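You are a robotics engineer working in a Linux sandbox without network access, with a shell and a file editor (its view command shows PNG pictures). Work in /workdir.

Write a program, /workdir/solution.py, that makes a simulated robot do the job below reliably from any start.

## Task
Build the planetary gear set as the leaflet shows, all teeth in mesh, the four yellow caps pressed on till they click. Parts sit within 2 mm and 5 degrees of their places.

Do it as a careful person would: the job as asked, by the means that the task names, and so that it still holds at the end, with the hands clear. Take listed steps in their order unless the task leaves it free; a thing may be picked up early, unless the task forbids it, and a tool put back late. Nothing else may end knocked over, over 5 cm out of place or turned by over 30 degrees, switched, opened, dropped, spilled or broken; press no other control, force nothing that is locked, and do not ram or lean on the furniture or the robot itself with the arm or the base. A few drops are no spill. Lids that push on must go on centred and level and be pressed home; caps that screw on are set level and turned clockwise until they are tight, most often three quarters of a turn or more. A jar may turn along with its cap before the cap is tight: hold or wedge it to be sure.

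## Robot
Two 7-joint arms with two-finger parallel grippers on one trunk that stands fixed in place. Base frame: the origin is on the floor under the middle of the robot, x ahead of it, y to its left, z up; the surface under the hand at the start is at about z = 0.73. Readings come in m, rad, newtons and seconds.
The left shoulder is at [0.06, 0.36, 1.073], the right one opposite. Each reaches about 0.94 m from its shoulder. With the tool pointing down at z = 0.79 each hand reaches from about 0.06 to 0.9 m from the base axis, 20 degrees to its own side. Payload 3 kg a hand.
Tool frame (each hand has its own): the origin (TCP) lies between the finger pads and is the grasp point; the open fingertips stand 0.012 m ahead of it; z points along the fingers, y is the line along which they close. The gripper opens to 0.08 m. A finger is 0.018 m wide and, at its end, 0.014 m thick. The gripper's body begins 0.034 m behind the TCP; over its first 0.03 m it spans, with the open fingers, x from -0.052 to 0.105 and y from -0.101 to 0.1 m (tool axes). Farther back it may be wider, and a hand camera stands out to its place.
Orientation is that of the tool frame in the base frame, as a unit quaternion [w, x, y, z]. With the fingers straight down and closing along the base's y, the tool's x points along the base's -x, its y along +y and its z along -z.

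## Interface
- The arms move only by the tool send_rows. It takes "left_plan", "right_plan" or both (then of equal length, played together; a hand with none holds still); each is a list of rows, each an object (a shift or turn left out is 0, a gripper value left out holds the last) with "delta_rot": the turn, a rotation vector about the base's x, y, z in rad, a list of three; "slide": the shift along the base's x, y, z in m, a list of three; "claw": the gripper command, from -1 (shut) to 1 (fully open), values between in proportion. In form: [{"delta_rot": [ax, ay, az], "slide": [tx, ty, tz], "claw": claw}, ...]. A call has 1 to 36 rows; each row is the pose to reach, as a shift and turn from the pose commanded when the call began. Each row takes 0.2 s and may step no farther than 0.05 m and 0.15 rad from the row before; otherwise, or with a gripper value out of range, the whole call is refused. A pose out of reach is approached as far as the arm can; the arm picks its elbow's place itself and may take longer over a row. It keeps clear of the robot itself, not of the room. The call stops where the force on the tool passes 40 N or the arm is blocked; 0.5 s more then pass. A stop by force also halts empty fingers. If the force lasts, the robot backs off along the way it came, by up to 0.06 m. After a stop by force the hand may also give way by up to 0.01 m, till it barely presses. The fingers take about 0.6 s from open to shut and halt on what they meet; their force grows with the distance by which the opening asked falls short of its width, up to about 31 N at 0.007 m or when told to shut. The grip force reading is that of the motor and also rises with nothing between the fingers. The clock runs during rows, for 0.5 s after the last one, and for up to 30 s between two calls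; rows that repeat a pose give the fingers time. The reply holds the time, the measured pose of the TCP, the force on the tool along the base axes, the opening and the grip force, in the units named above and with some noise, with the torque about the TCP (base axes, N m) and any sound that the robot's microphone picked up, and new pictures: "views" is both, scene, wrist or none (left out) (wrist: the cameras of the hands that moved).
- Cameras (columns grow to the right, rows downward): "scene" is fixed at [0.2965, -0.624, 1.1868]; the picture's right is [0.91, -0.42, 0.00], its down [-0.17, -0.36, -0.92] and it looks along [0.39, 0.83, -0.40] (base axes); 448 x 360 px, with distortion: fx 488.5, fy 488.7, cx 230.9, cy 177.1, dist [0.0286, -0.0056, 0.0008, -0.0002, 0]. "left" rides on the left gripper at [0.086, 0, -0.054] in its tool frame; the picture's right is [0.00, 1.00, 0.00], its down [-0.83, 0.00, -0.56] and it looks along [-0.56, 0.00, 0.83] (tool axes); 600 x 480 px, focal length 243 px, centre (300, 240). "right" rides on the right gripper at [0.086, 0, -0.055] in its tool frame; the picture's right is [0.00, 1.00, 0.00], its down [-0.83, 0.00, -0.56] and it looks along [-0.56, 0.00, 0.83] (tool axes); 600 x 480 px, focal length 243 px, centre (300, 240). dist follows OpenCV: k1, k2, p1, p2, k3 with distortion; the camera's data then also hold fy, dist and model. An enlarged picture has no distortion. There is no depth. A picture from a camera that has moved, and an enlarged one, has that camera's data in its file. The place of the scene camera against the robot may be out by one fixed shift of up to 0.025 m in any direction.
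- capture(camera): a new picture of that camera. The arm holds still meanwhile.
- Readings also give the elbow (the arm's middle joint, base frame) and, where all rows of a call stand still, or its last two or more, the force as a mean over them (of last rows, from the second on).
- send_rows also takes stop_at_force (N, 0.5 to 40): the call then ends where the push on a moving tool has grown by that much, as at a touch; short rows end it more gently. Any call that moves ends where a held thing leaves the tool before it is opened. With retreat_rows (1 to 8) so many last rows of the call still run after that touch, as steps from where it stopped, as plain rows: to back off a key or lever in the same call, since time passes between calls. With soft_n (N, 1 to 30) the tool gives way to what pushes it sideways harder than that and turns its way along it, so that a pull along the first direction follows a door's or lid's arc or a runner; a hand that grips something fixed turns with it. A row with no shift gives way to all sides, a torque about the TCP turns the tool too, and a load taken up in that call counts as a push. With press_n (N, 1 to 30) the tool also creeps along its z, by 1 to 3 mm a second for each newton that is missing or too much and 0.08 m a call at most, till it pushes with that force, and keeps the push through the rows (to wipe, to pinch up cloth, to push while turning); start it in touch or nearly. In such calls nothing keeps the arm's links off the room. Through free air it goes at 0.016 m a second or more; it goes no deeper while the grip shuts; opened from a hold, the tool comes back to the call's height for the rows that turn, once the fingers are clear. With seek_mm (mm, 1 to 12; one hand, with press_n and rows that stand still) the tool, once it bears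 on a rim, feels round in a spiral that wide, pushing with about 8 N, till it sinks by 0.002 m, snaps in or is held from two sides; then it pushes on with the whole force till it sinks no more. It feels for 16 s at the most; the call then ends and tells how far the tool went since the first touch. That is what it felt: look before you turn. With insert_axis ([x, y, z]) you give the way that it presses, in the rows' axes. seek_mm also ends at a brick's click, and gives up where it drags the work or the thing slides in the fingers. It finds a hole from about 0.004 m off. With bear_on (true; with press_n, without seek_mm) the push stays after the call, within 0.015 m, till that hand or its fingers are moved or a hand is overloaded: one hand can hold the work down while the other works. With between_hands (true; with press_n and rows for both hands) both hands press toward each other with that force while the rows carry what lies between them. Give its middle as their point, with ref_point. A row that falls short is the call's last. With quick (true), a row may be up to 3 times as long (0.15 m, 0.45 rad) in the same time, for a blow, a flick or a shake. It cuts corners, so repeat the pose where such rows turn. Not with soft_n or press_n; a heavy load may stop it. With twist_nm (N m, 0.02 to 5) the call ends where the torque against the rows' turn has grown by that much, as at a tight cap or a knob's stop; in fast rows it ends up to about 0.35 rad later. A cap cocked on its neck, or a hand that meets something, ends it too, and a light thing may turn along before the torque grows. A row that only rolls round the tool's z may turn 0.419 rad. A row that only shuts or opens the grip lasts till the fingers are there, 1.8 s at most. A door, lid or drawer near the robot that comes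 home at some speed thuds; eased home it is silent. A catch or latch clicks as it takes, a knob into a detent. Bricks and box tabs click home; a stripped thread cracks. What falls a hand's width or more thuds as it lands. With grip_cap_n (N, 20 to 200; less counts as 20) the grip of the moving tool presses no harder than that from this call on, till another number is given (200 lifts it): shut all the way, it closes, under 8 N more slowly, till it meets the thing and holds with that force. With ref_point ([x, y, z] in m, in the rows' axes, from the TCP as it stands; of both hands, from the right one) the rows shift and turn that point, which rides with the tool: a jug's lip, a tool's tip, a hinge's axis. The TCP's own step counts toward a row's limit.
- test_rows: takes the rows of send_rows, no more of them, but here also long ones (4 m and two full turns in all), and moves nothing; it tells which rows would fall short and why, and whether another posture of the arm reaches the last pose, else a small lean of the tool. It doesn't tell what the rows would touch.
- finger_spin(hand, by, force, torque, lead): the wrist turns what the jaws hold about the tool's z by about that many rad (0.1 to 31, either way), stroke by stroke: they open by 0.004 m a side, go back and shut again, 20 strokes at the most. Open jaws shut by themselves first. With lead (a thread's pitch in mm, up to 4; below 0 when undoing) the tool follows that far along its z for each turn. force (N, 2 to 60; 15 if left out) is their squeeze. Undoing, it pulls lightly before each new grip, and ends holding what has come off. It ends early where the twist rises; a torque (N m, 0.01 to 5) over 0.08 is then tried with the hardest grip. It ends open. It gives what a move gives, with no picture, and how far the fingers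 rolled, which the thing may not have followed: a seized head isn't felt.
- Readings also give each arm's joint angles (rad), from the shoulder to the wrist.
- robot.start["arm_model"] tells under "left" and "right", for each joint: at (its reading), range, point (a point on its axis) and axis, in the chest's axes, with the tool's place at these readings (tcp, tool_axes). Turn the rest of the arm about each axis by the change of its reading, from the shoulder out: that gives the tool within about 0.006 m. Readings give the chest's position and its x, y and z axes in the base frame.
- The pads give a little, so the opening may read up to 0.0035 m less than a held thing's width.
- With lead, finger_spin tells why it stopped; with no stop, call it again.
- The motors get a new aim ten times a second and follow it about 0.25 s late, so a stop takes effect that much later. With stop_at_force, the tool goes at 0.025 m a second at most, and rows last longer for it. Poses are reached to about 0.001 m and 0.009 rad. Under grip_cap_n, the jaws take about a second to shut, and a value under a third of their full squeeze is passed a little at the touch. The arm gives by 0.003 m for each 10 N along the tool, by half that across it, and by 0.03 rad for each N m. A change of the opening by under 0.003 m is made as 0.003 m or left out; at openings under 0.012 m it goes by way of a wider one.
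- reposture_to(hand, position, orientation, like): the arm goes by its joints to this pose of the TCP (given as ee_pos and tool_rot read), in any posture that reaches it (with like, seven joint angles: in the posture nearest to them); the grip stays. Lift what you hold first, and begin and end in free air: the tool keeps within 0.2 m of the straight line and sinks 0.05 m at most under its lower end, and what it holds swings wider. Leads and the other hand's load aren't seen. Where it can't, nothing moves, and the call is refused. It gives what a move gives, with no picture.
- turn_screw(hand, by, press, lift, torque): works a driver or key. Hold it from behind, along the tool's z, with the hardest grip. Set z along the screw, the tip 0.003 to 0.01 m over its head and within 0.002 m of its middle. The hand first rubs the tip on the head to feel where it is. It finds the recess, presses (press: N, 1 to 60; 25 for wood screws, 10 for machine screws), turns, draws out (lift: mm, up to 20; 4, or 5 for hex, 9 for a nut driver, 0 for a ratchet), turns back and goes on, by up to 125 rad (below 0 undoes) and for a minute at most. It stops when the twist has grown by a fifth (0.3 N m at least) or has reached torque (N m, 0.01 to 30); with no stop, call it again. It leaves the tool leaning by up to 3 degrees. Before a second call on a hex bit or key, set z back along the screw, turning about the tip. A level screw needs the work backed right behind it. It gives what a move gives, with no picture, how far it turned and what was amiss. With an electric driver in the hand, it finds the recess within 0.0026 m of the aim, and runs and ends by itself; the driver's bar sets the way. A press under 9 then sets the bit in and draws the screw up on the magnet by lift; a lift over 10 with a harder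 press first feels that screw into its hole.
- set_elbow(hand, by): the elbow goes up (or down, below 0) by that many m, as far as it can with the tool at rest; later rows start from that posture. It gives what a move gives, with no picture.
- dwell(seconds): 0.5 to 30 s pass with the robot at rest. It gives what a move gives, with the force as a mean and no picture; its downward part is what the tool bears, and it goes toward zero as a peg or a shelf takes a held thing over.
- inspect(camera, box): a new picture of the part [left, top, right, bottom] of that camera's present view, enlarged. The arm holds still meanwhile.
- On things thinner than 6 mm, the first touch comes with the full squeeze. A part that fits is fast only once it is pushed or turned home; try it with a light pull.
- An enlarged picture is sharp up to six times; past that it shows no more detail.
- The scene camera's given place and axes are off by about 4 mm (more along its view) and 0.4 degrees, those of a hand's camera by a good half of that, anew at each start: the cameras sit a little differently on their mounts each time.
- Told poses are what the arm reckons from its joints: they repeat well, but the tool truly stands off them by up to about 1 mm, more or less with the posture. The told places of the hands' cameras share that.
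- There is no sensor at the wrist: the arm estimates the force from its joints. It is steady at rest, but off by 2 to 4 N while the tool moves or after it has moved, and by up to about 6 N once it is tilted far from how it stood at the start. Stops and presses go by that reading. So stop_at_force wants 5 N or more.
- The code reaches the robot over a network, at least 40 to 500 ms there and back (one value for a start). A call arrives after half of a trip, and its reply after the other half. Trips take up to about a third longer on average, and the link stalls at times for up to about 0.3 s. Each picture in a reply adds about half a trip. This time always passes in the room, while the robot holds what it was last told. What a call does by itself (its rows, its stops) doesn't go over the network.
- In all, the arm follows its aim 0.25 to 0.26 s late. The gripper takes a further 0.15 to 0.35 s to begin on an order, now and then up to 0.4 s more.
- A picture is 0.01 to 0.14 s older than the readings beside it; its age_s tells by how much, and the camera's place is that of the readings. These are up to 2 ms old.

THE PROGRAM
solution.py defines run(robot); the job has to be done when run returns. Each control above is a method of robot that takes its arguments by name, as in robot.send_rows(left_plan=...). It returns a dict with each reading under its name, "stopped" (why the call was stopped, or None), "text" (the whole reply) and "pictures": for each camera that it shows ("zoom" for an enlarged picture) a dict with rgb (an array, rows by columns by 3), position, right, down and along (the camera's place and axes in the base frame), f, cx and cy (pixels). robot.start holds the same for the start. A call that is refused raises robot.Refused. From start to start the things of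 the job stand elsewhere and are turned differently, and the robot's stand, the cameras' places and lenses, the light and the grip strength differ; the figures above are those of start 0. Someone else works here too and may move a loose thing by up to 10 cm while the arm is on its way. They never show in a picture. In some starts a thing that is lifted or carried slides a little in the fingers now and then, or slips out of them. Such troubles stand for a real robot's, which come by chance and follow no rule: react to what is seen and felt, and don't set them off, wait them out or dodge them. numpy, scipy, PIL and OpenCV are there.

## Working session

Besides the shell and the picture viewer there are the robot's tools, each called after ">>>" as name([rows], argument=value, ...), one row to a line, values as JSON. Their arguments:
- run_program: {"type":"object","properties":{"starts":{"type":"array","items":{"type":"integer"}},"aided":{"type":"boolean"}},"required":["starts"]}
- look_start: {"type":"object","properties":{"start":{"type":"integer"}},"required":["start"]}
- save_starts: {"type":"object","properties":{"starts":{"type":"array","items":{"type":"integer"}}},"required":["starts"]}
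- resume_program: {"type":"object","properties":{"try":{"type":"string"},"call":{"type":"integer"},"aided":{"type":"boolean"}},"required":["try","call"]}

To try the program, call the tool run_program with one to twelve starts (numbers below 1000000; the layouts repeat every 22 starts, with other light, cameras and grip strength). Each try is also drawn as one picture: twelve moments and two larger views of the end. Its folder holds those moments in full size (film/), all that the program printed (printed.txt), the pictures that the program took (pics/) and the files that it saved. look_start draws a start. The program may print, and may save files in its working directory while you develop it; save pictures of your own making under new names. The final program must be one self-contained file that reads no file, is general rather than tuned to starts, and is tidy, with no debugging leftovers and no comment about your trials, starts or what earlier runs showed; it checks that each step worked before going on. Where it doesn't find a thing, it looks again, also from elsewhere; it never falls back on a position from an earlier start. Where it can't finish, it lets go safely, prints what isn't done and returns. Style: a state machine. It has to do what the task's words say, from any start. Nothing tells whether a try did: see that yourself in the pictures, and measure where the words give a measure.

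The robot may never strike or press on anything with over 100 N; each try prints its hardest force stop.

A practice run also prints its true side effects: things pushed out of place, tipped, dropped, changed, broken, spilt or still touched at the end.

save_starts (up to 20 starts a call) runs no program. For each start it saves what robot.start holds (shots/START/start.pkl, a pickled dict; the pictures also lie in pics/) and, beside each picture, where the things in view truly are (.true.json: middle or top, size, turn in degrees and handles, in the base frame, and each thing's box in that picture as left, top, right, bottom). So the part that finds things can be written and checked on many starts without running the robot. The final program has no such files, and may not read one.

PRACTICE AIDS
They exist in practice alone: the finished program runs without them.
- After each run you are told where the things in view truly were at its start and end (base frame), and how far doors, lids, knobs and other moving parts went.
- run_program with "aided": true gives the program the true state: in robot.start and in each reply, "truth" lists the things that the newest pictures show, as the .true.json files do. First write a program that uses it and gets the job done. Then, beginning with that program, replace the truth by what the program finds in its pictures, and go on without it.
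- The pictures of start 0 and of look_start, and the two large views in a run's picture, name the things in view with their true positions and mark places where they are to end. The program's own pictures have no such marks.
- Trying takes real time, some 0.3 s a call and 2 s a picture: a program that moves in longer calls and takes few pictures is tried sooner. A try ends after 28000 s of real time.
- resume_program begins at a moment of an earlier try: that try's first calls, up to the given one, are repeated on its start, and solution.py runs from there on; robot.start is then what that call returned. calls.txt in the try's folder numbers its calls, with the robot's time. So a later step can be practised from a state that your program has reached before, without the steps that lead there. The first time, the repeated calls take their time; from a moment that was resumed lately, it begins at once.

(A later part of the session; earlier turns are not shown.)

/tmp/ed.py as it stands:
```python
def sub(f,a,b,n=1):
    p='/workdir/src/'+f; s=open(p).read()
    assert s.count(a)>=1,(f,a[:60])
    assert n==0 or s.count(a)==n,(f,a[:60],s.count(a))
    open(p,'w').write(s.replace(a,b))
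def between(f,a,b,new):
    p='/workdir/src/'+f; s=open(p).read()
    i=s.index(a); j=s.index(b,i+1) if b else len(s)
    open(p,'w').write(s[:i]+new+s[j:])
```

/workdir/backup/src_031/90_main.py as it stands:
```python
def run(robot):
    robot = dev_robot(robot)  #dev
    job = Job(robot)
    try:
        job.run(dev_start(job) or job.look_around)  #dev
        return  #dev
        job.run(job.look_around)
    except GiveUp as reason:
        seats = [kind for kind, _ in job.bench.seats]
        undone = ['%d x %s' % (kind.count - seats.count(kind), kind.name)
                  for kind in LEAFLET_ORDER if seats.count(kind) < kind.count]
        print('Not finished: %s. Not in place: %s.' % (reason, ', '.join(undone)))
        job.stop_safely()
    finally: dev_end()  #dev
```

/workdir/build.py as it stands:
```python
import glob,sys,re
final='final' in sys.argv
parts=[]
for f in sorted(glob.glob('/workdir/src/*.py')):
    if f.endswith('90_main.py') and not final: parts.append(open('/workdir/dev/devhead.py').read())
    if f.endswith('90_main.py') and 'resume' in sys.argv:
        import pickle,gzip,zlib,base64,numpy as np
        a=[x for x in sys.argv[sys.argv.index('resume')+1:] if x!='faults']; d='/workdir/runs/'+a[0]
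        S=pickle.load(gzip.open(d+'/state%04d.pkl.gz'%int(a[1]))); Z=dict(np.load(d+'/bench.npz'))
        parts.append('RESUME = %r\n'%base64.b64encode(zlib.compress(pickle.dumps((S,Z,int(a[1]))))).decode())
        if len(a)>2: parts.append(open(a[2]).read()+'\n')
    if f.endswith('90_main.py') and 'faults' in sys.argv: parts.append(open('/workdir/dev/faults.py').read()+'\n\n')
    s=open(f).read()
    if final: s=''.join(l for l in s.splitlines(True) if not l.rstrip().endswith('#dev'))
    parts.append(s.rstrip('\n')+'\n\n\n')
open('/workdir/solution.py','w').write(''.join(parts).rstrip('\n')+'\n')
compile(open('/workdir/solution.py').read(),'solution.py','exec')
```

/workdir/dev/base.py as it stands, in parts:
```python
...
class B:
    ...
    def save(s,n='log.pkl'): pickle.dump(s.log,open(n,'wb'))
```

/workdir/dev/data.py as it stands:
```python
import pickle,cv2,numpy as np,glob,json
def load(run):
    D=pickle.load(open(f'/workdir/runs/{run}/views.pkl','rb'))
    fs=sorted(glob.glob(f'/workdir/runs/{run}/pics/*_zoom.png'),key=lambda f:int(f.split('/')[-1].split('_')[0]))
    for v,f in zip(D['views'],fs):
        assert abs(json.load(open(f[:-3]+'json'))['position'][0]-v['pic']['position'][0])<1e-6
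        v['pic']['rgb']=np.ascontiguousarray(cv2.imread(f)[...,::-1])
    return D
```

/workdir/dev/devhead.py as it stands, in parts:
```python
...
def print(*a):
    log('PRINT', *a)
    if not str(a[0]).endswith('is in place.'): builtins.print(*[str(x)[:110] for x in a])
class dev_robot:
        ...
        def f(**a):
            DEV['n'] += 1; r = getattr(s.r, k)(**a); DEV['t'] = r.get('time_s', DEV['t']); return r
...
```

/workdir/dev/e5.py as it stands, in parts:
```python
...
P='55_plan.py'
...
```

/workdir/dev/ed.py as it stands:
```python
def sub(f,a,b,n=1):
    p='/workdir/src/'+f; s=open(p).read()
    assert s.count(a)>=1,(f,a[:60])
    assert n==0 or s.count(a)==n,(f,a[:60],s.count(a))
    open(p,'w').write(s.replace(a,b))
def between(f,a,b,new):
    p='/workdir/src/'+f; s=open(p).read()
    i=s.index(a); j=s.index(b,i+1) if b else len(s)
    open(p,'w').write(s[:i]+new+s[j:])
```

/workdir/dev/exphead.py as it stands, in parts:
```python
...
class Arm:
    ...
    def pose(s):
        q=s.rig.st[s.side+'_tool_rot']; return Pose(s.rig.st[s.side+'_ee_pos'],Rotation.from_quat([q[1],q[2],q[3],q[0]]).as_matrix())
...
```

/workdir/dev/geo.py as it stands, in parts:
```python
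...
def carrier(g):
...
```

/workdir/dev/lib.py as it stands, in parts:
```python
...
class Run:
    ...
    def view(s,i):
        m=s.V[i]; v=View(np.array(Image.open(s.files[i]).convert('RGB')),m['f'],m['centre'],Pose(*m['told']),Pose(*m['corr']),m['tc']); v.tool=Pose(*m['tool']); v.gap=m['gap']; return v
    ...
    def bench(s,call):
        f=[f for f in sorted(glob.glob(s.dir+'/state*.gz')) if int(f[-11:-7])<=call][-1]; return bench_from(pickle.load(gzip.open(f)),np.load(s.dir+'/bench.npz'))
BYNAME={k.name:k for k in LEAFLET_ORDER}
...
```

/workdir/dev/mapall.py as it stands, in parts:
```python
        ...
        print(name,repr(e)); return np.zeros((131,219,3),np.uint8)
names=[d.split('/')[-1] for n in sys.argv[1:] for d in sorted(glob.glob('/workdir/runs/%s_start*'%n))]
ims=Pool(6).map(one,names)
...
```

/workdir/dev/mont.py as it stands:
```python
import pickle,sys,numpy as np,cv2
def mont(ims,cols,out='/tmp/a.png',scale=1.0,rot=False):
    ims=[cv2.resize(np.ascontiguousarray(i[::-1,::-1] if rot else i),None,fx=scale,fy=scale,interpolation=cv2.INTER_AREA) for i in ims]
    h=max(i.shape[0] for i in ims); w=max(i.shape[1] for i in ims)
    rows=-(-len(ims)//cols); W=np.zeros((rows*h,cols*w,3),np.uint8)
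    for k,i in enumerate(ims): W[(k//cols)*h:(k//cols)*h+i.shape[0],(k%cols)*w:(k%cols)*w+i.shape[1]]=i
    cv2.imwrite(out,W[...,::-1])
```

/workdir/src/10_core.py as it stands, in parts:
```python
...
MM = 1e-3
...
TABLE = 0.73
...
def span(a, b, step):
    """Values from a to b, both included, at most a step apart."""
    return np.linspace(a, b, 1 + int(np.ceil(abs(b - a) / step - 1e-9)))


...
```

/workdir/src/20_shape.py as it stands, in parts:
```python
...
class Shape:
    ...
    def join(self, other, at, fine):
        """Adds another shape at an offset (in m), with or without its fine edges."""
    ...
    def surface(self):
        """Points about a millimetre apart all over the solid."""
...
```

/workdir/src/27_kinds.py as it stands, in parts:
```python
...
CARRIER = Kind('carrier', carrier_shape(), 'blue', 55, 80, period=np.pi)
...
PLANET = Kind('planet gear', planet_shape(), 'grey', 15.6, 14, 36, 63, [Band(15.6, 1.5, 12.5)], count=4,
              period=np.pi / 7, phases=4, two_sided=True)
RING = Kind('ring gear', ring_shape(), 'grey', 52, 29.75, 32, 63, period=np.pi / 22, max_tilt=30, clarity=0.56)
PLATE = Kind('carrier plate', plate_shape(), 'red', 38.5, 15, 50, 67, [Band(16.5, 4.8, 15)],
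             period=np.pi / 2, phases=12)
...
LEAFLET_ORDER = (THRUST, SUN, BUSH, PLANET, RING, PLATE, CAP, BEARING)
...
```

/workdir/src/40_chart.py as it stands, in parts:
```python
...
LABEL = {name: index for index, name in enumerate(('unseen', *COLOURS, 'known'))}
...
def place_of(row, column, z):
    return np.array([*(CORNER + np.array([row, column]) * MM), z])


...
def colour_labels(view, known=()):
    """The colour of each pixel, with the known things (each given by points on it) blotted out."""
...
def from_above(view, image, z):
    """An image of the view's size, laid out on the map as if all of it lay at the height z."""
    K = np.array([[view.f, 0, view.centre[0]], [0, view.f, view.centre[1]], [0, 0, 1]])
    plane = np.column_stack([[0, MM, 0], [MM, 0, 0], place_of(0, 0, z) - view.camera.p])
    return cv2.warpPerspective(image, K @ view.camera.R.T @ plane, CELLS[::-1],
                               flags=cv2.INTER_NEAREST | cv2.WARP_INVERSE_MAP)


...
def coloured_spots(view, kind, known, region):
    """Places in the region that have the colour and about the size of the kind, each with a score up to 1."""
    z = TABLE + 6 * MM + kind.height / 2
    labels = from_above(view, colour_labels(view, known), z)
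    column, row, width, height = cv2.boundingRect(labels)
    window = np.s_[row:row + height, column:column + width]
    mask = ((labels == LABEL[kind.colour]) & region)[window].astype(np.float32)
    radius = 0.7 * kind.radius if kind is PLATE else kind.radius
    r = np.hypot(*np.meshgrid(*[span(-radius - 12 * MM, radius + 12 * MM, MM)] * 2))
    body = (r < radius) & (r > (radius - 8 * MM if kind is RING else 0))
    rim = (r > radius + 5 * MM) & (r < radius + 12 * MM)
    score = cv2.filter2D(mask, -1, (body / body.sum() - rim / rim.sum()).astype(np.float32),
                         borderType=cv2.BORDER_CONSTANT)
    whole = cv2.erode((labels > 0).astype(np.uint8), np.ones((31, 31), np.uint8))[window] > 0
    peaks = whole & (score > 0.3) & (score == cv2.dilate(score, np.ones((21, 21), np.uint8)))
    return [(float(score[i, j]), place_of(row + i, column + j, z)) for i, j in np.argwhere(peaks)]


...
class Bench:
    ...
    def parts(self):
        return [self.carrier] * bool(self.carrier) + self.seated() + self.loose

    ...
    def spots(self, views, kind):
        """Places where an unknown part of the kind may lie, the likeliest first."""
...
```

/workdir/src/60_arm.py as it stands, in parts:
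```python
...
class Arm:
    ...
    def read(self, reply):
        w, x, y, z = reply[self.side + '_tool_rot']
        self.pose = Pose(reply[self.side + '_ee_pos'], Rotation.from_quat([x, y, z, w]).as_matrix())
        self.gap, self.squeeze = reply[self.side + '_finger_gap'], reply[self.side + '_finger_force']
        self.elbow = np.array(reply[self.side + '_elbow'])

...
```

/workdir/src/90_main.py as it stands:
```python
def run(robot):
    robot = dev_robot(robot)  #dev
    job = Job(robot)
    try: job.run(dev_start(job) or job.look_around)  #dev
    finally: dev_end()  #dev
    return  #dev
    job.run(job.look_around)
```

View /workdir/dev/o1.png

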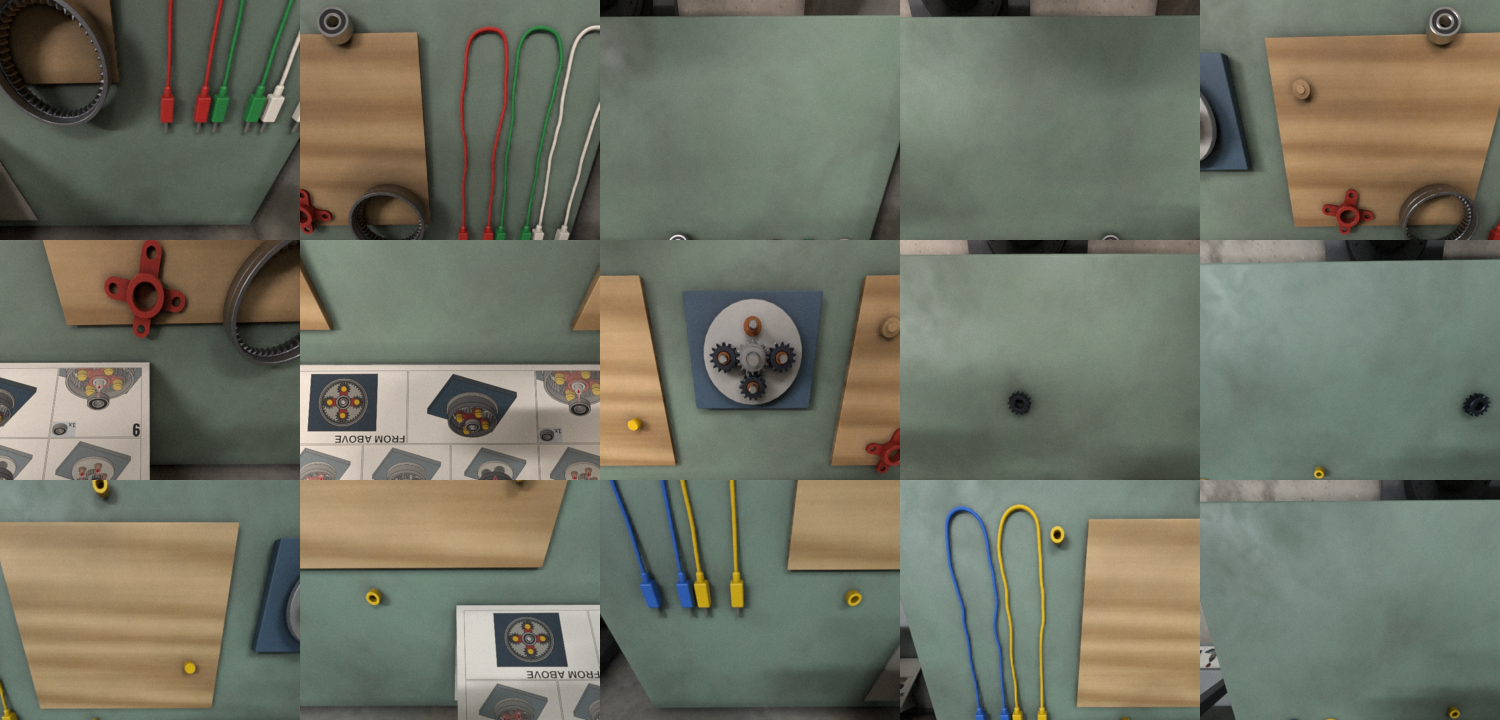

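```bash
cd /workdir/dev; cat > spall.py <<'E'
from lib import *
from multiprocessing import Pool
def cs(view, kind, known, region, new):
    z = TABLE + 6 * MM + kind.height / 2
    labels = from_above(view, colour_labels(view, known), z)
    column, row, width, height = cv2.boundingRect(labels)
    window = np.s_[row:row + height, column:column + width]
    mask = ((labels == LABEL[kind.colour]) & (region | new))[window].astype(np.float32)
    radius = 0.7 * kind.radius if kind is PLATE else kind.radius
    r = np.hypot(*np.meshgrid(*[span(-radius - 12 * MM, radius + 12 * MM, MM)] * 2))
    body = (r < radius) & (r > (radius - 8 * MM if kind is RING else 0))
    rim = (r > radius + 5 * MM) & (r < radius + 12 * MM)
    score = cv2.filter2D(mask, -1, (body / body.sum() - rim / rim.sum()).astype(np.float32), borderType=cv2.BORDER_CONSTANT)
    whole = cv2.erode((labels > 0).astype(np.uint8), np.ones((31, 31), np.uint8))[window] > 0
    if new: whole &= region[window]
    peaks = whole & (score > 0.2) & (score == cv2.dilate(score, np.ones((21, 21), np.uint8)))
    return [(float(score[i, j]), place_of(row + i, column + j, z)) for i, j in np.argwhere(peaks)]
def one(name):
    R=Run(name); st=sorted(glob.glob(R.dir+'/state*.gz'))[0]; B=R.bench(int(st[-11:-7]))
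    views=[R.view(i) for i,m in enumerate(R.V[:32]) if abs(m['f']-389)<1.5 and not m['fits']]
    region = cv2.erode(B.top.astype(np.uint8), np.ones((11, 11), np.uint8)) > 0
    out=[]
    for kind in LEAFLET_ORDER:
        mine=[p for p in B.loose if p.kind is kind]
        known=[p.outline for p in B.parts() if (p in B.loose and p.kind is not kind) or (p not in B.loose and p.kind.colour==kind.colour)]
        if kind.colour=='grey': known.append(B.carrier.pose(CARRIER.surface[CARRIER.surface[:, 2] > 20 * MM][::10]))
        for new in (False,True):
            F=sorted([f for v in views for f in cs(v,kind,known,region,new)],key=lambda f:-f[0]); P=[]
            for s,p in F:
                if all(np.linalg.norm((p-o)[:2])>max(kind.radius,14*MM) for _,o in P): P.append((s,p))
            true=[max([s for s,p in P if np.linalg.norm((p-m.middle)[:2])<0.016+kind.size/16]+[0]) for m in mine]
            junk=[(s,p) for s,p in P if all(np.linalg.norm((p-m.middle)[:2])>0.016+kind.size for m in mine)]
            out.append((name,kind.name,new,true,junk))
    return out
names=[d.split('/')[-1] for n in sys.argv[1:] for d in sorted(glob.glob('/workdir/runs/%s_start*'%n))]
O=sum(Pool(2).map(one,names),[]); pickle.dump(O,open('spall.pkl','wb'))
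for k in LEAFLET_ORDER:
    for new in (False,True):
        T=np.array([t for o in O if o[1]==k.name and o[2]==new for t in o[3]]); J=[[s for s,_ in o[4]] for o in O if o[1]==k.name and o[2]==new]
        print(k.name.ljust(14),'new' if new else 'old','true',np.sort(T)[:4],'med %.2f'%np.median(T),'junk>0.3 mean %.1f max %d'%(np.mean([sum(s>.3 for s in j) for j in J]),max(sum(s>.3 for s in j) for j in J)),'junk>.45 mean %.1f max %d'%(np.mean([sum(s>.45 for s in j) for j in J]),max(sum(s>.45 for s in j) for j in J)))
E
time python3 spall.py 025 029 030
```

```text
thrust ring    old true [0.81 0.81 0.81 0.81] med 0.83 junk>0.3 mean 0.0 max 0 junk>.45 mean 0.0 max 0
thrust ring    new true [0.81 0.81 0.81 0.81] med 0.83 junk>0.3 mean 0.0 max 0 junk>.45 mean 0.0 max 0
sun gear       old true [0.73 0.73 0.73 0.74] med 0.79 junk>0.3 mean 11.8 max 18 junk>.45 mean 5.1 max 9
sun gear       new true [0.73 0.73 0.73 0.73] med 0.79 junk>0.3 mean 3.0 max 7 junk>.45 mean 2.5 max 5
bush           old true [0.41 0.43 0.48 0.5 ] med 0.94 junk>0.3 mean 0.0 max 0 junk>.45 mean 0.0 max 0
bush           new true [0.41 0.43 0.48 0.5 ] med 0.94 junk>0.3 mean 0.0 max 0 junk>.45 mean 0.0 max 0
planet gear    old true [0.54 0.55 0.57 0.57] med 0.77 junk>0.3 mean 5.6 max 13 junk>.45 mean 4.4 max 7
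planet gear    new true [0.54 0.55 0.57 0.57] med 0.77 junk>0.3 mean 2.1 max 10 junk>.45 mean 1.8 max 5
ring gear      old true [0.6  0.61 0.62 0.63] med 0.77 junk>0.3 mean 0.3 max 1 junk>.45 mean 0.0 max 0
ring gear      new true [0.6  0.61 0.62 0.63] med 0.77 junk>0.3 mean 1.5 max 4 junk>.45 mean 0.0 max 0
carrier plate  old true [0.45 0.46 0.48 0.48] med 0.57 junk>0.3 mean 1.2 max 2 junk>.45 mean 0.2 max 1
carrier plate  new true [0.45 0.46 0.48 0.48] med 0.57 junk>0.3 mean 1.2 max 2 junk>.45 mean 0.2 max 1
cap            old true [0.7  0.81 0.81 0.82] med 0.98 junk>0.3 mean 2.3 max 4 junk>.45 mean 2.3 max 4
cap            new true [0.7  0.81 0.81 0.82] med 0.98 junk>0.3 mean 2.3 max 4 junk>.45 mean 2.3 max 4
pilot bearing  old true [0.75 0.75 0.76 0.76] med 0.88 junk>0.3 mean 5.2 max 13 junk>.45 mean 4.3 max 7
pilot bearing  new true [0.75 0.75 0.76 0.76] med 0.88 junk>0.3 mean 2.1 max 10 junk>.45 mean 1.7 max 5
real	1m25.181s
user	2m30.417s
sys	0m1.847s
```

```bash
cd /workdir/dev; python3 - <<'E'
from ed import *
sub('40_chart.py',"    mask = ((labels == LABEL[kind.colour]) & region)[window].astype(np.float32)\n","    mask = (labels == LABEL[kind.colour])[window].astype(np.float32)\n")
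sub('40_chart.py',"""    whole = cv2.erode((labels > 0).astype(np.uint8), np.ones((31, 31), np.uint8))[window] > 0
    peaks = whole & (score > 0.3) & (score == cv2.dilate(score, np.ones((21, 21), np.uint8)))
""","""    whole = cv2.erode((labels > 0).astype(np.uint8), np.ones((31, 31), np.uint8)) > 0
    peaks = (whole & region)[window] & (score > 0.3) & (score == cv2.dilate(score, np.ones((21, 21), np.uint8)))
""")
E
cat > sp89.py <<'E'
from lib import *
R=Run('034_start89'); B=R.bench(508)
idx=[i for i in range(148,196) if abs(R.V[i]['f']-389)<1.5 and not R.V[i]['fits']]
for sel in ([i for i in idx if 151<i<162],[i for i in idx if 168<i<184]):
    views=[R.view(i) for i in sel]
    print([(p*1e3).round().astype(int).tolist() for p in B.spots(views,PLANET)])
import collections
O=pickle.load(open('spall.pkl','rb'))
for o in O:
    if o[1]=='planet gear' and o[2] and len([1 for s,_ in o[4] if s>.3])>3: print(o[0],[(round(s,2),*(p[:2]*1e3).round().astype(int).tolist()) for s,p in o[4] if s>.3])
E
python3 sp89.py
```

```text
[[856, 650, 737], [855, 697, 736], [957, -552, 737], [940, -551, 737]]
[[856, 651, 737], [449, 40, 736], [556, -554, 737], [1095, -161, 738], [1095, 536, 737], [1033, 386, 779], [1095, 598, 737]]
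025_start54 [(0.83, 581, -338), (0.61, 801, 596), (0.5, 804, 638), (0.33, 639, -338)]
029_start57 [(0.65, 623, -344), (0.64, 619, -397), (0.61, 853, 546), (0.52, 853, 587), (0.51, 633, -273), (0.42, 777, -384), (0.38, 598, -151), (0.37, 683, -330), (0.37, 680, -351), (0.31, 691, -247)]
```

```bash
cd /workdir; grep -h "PRINT Trouble" runs/0{25,29,30,33,34}_*/log.txt | sed 's/row [0-9]* ([a-z]* hand)//' | cut -c1-90 | sort | uniq -c; for f in $(grep -l "did not close" runs/0{15,25,29,30,33,34}_*/log.txt); do echo $f; grep -B7 "did not close" $f | cut -c1-150; done | head -70
```

```text
     14 PRINT Trouble: stopped in : the held thing left the tool; the commanded pose is now the me
      1 PRINT Trouble: the cap has left the fingers
      1 PRINT Trouble: the carrier plate has left the fingers
      1 PRINT Trouble: the carrier was not found
      1 PRINT Trouble: the fingers did not close on the carrier plate as planned
      1 PRINT Trouble: the planet gear has left the fingers
runs/029_start34/log.txt
   plan left cost 0.7 direct True tilt 1 pitch 0 held [ 0.   0.  19.4] lean 0 roll 1 twist -20 gap 40.0
== take carrier plate None call 348 t 554.6 rt 832
 #349 l t556 p [681.3 385.3 788.3] e [0.  0.2 0.3] 0.2 F [-1.1, -0.8, -0.4] gap 39.6/0N el 13/382 j -0.1,0.7,0.1   
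   v101 carrier plate q 0.63 n 409 at [681.2 385.4 746.4] tilt 0.1 pregrasp shift [-0.52 -0.27 -0.33]
 #351 l t557 p [681.5 384.1 778.6] e [ 0.4 -1.   0.3] 0.3 F [-0.2, -0.5, 1.6] gap 39.6/0N el 13/382 j -0.1,0.7,0.1   
 #352 l t559 p [680.7 385.4 758.1] e [-0.4  0.1 -0.2] 0.3 F [-0.2, -0.3, -0.8] gap 39.6/0N el 12/382 j -0.1,0.7,0.1 stop_at_force  
 #353 l t561 p [680.6 385.5 758.2] e [-0.1  0.1  0.1] 0.0 F [-0.2, -0.3, -0.9] gap 0.0/30N el 12/382 j -0.1,0.7,0.1   
PRINT Trouble: the fingers did not close on the carrier plate as planned
```

```bash
cd /workdir; for s in 81 85 88; do echo $s; ls runs/032_start$s/pics/*_zoom.png | wc -l; done; head -5 runs/032_start81/printed.txt; python3 - <<'E'
import json,glob
for s,(x,y) in ((81,(0.726,0.406)),(85,(0.678,0.526))):
    fs=sorted(glob.glob('runs/032_start%d/pics/*_zoom.json'%s),key=lambda f:int(f.split('/')[-1].split('_')[0]))
    for f in fs[45:]:
        j=json.load(open(f)); p=j['position']
        if abs(p[0]-x)<0.13 and abs(p[1]-y)<0.13: print(s,f.split('/')[-1],p,j['f'])
E
```

```text
81
158
85
140
88
146
The thrust ring is in place.
Trouble: the sun gear has left the fingers
The sun gear is in place.
Trouble: stopped in row 1 (right hand): the held thing left the tool; the commanded pose is now the measured one
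The bush is in place.
81 444_zoom.json [0.6405, 0.404, 0.8557] 540.8
81 452_zoom.json [0.6896, 0.4044, 0.927] 471.0
81 456_zoom.json [0.6495, 0.4461, 0.8551] 521.5
81 462_zoom.json [0.6495, 0.4481, 0.8414] 417.2
81 476_zoom.json [0.6198, 0.2958, 0.8432] 695.3
81 481_zoom.json [0.6207, 0.2974, 0.8326] 521.5
85 188_zoom.json [0.7208, 0.518, 0.8536] 859.0
85 393_zoom.json [0.5952, 0.5067, 0.855] 540.8
85 401_zoom.json [0.6426, 0.5178, 0.9264] 486.7
85 405_zoom.json [0.6192, 0.4647, 0.8562] 540.8
85 411_zoom.json [0.6186, 0.4656, 0.8437] 429.5
```

```bash
cd /workdir; python3 - <<'E'
from PIL import Image
L=[(81,444),(81,452),(81,456),(85,393),(85,401),(85,405)]
o=Image.new('RGB',(1350,720))
for i,(s,n) in enumerate(L): o.paste(Image.open('runs/032_start%d/pics/%d_zoom.png'%(s,n)).convert('RGB').resize((450,360)),(450*(i%3),360*(i//3)))
o.save('dev/o1.png')
E
grep -h -A6 "== take ring" runs/0{25,29,30,33,34}_*/log.txt | grep "^ #" | awk '{for(i=1;i<=NF;i++) if($i=="gap") print $(i+1)}' | cut -d/ -f1 | sort -n | awk '$1>64' | tr '\n' ' '
```

```text
68.0 68.0 68.2 68.2 68.2 68.2 68.2 68.2 68.3 68.3 68.3 68.3 68.3 68.3 68.4 68.4 68.5 68.5 68.5 68.5 68.6 68.6 68.6 68.6 68.6 68.6 68.6 68.6 68.6 68.6 68.8 68.8 68.8 68.8 68.8 68.8 69.0 69.0 69.0 69.0 69.0 69.0 69.0 69.0 69.1 69.1 69.1 69.1 69.1 69.1 69.1 69.1 69.2 69.2 69.3 69.3 69.3 69.3 69.4 69.4 69.4 69.4 69.4 69.4 69.6 69.6 69.6 69.6 69.6 69.6 69.8 69.8 69.8 69.8 69.9 69.9 70.0 70.0 70.0 70.0 70.2 70.2 70.2 70.2 70.3 70.3 70.4 70.4 70.5 70.5 
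```

View /workdir/dev/o1.png

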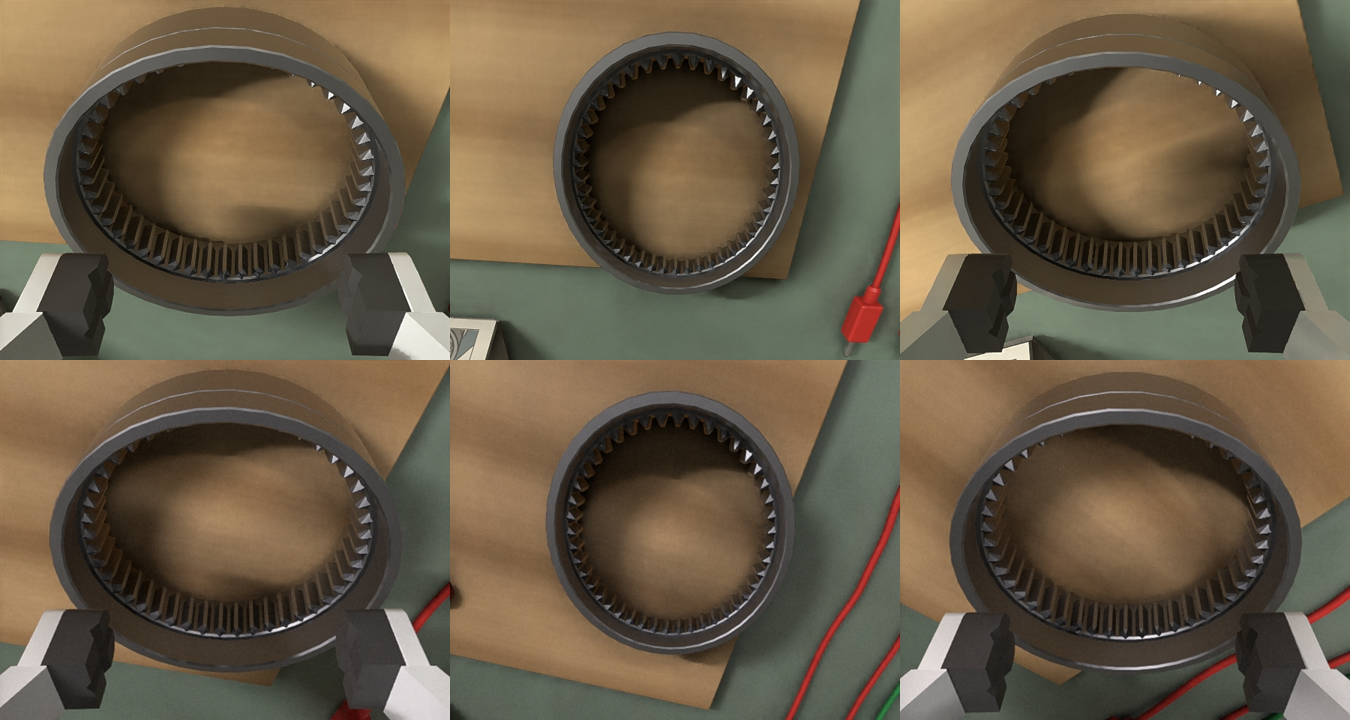

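```bash
cd /workdir; python3 - <<'E'
import glob
for s,n in ((81,444),(85,393)):
    fs=sorted(int(f.split('/')[-1].split('_')[0]) for f in glob.glob('runs/032_start%d/pics/*_zoom.png'%s))
    L=open('runs/032_start%d/calls.txt'%s).read().split('\n'); ins=[i for i,l in enumerate(L) if 'inspect' in l]
    i=ins[fs.index(n)]; print(s); print('\n'.join(L[i-2:i+8]))
E
cat > solution.py <<'E'
def run(robot):
    s = robot.start
    print(s['left_ee_pos'], s['left_finger_gap'], s['left_finger_force'], s['left_ft_force'], s['stopped'])
    r = robot.capture(camera='left')
    r = robot.dwell(seconds=1)
    print(r['left_ee_pos'], r['left_finger_gap'], r['left_finger_force'], r['left_ft_force'])
E
```

```text
81
396 558.1 s send_rows
397 559.5 s send_rows
398 559.6 s inspect
399 560.8 s send_rows
400 562.9 s send_rows
401 568.5 s send_rows
402 570.2 s send_rows
403 571.6 s send_rows
404 571.8 s test_rows
405 573.1 s send_rows
85
345 613.7 s send_rows
346 615.2 s send_rows
347 615.6 s inspect
348 617.0 s send_rows
349 619.3 s send_rows
350 625.2 s send_rows
351 626.7 s send_rows
352 628.3 s send_rows
353 628.8 s test_rows
354 630.3 s send_rows
```

>>> resume_program(try="032_start81", call=401)

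```text
start 81: the program ran to its end; ended at 570 s after 2 calls; force stops 0; side effects: pl ring is still touched; picture: runs/035_start81/film.png
truly, at the start (base frame, m): planet carrier middle [0.653, 0.057, 0.77], turned 86.0 degrees; thrust ring middle [0.59, 0.24, 0.749], turned -90.0 degrees; sun gear middle [0.527, 0.346, 0.751], turned 63.0 degrees; ring gear middle [0.726, 0.406, 0.754], turned 150.0 degrees; carrier plate middle [0.69, 0.247, 0.746], turned -80.0 degrees; pilot bearing middle [0.557, 0.418, 0.744], turned 30.0 degrees; flanged bush middle [0.571, -0.082, 0.748], turned 126.0 degrees; planet gear middle [0.532, -0.194, 0.743], turned -129.0 degrees; flanged bush middle [0.546, -0.131, 0.748], turned -128.0 degrees; planet gear middle [0.774, -0.057, 0.746], turned 80.0 degrees; flanged bush middle [0.615, -0.183, 0.748], turned -178.0 degrees; planet gear middle [0.726, -0.197, 0.746], turned 167.0 degrees; flanged bush middle [0.691, -0.318, 0.739], turned -30.0 degrees; planet gear middle [0.713, -0.124, 0.746], turned 135.0 degrees; retaining cap middle [0.667, -0.161, 0.745], turned 119.0 degrees; retaining cap middle [0.558, -0.317, 0.736], turned 12.0 degrees
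truly, at the end (base frame, m): planet carrier middle [0.653, 0.057, 0.77], turned 86.0 degrees; sun gear middle [0.653, 0.057, 0.781], turned 41.0 degrees; ring gear middle [0.726, 0.407, 0.754], turned 150.0 degrees; carrier plate middle [0.69, 0.247, 0.746], turned -80.0 degrees; pilot bearing middle [0.557, 0.418, 0.744], turned 30.0 degrees; planet gear middle [0.623, 0.059, 0.773], turned -142.0 degrees; planet gear middle [0.655, 0.087, 0.773], turned 176.0 degrees; planet gear middle [0.683, 0.056, 0.773], turned 163.0 degrees; planet gear middle [0.651, 0.028, 0.773], turned 147.0 degrees; retaining cap middle [0.667, -0.161, 0.745], turned 119.0 degrees; retaining cap middle [0.558, -0.317, 0.736], turned 12.0 degrees; retaining cap middle [0.788, -0.24, 0.736], turned 1.0 degrees; retaining cap middle [0.541, -0.285, 0.745], turned 138.0 degrees; ring gear parts board middle [0.66, 0.34, 0.74], turned -90.0 degrees; red plug middle [0.809, 0.53, 0.737], turned 90.0 degrees; red test lead middle [0.653, 0.55, 0.733]
[0.7266, 0.4072, 0.7707] 0.0659 0.0 [-0.5, 0.8, -0.3] None
[0.7266, 0.4072, 0.7707] 0.0659 0.0 [-0.4, 1.0, -0.6]
```

```bash
cd /workdir; grep -h -A7 "== take ring" runs/034_start8[15]/log.txt | cut -c1-170
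```

```text
== take ring gear None call 714 t 981.8 rt 1209
 #715 l t984 p [725.9 406.9 800.8] e [ 0.6  0.2 -0.4] 0.2 F [0.8, 0.5, -0.1] gap 58.9/0N el -38/343 j 0.1,0.8,-0.2   
   v203 ring gear q 0.62 n 738 at [726.1 406.2 754.5] tilt 0.1 pregrasp shift [0.45 0.06 0.01]
 #717 l t985 p [726.1 407.  792. ] e [-0.   0.2  0.9] 0.2 F [0.7, 0.7, 0.8] gap 58.9/0N el -38/343 j 0.1,0.8,-0.2   
 #718 l t987 p [726.4 405.9 770.7] e [ 0.3 -0.5 -0.4] 0.3 F [-0.2, -0.3, 1.3] gap 58.9/0N el -37/344 j 0.1,0.8,-0.2 stop_at_force  
 #719 l t992 p [726.3 405.7 770.8] e [-0.1 -0.2  0.1] 0.0 F [0.5, 0.0, 1.4] gap 68.0/0N el -37/344 j 0.1,0.8,-0.2   
 #720 l t993 p [726.3 406.1 789.8] e [ 0.   0.4 -1. ] 0.0 F [0.1, 1.3, -6.8] gap 68.0/0N el -37/344 j 0.1,0.8,-0.2   
   v204 ring gear q 0.59 n 600 at [726.  405.7 773.2] tilt 0.1 held moved [ 0.2  -0.77  0.34] 0.2
--
== take ring gear None call 544 t 950.5 rt 1140
 #545 l t952 p [677.6 527.5 802. ] e [ 0.  -0.3  1.2] 0.1 F [-1.1, 0.1, 1.4] gap 59.3/0N el -12/418 j -0.2,0.7,-0.1   
   v151 ring gear q 0.56 n 743 at [678.6 527.  753.9] tilt 0.0 pregrasp shift [ 0.13  0.37 -0.45]
 #547 l t954 p [678.7 527.5 790.4] e [ 0.2 -0.1 -0.1] 0.3 F [-2.0, 1.2, 0.7] gap 59.3/0N el -11/420 j -0.2,0.7,-0.1   
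 #548 l t956 p [678.6 527.  770.9] e [ 0.  -0.2  0.4] 0.1 F [-0.7, 2.0, 0.9] gap 59.3/0N el -12/421 j -0.2,0.7,-0.1 stop_at_force  
 #549 l t962 p [678.5 527.1 770.8] e [-0.1  0.1 -0.1] 0.0 F [-0.7, 2.2, 1.1] gap 69.4/0N el -12/421 j -0.2,0.7,-0.1   
 #550 l t964 p [678.5 526.9 788.5] e [ 0.  -0.2 -2.3] 0.0 F [0.4, 1.5, -5.3] gap 69.4/0N el -12/419 j -0.2,0.7,-0.1   
   v152 ring gear q 0.53 n 612 at [678.  527.7 772.7] tilt 0.1 held moved [-0.33  0.18  0.63] 0.1
```

```bash
cd /workdir; python3 build.py final && python3 dev/lint.py; mkdir -p backup/src_036; cp src/*.py backup/src_036/; cp solution.py backup/final_036.py; python3 build.py
```

```text
dev 677 COLOURS = {   # log(red / green) and log(blue / green), less those of the table 
unused arg opening passing
```

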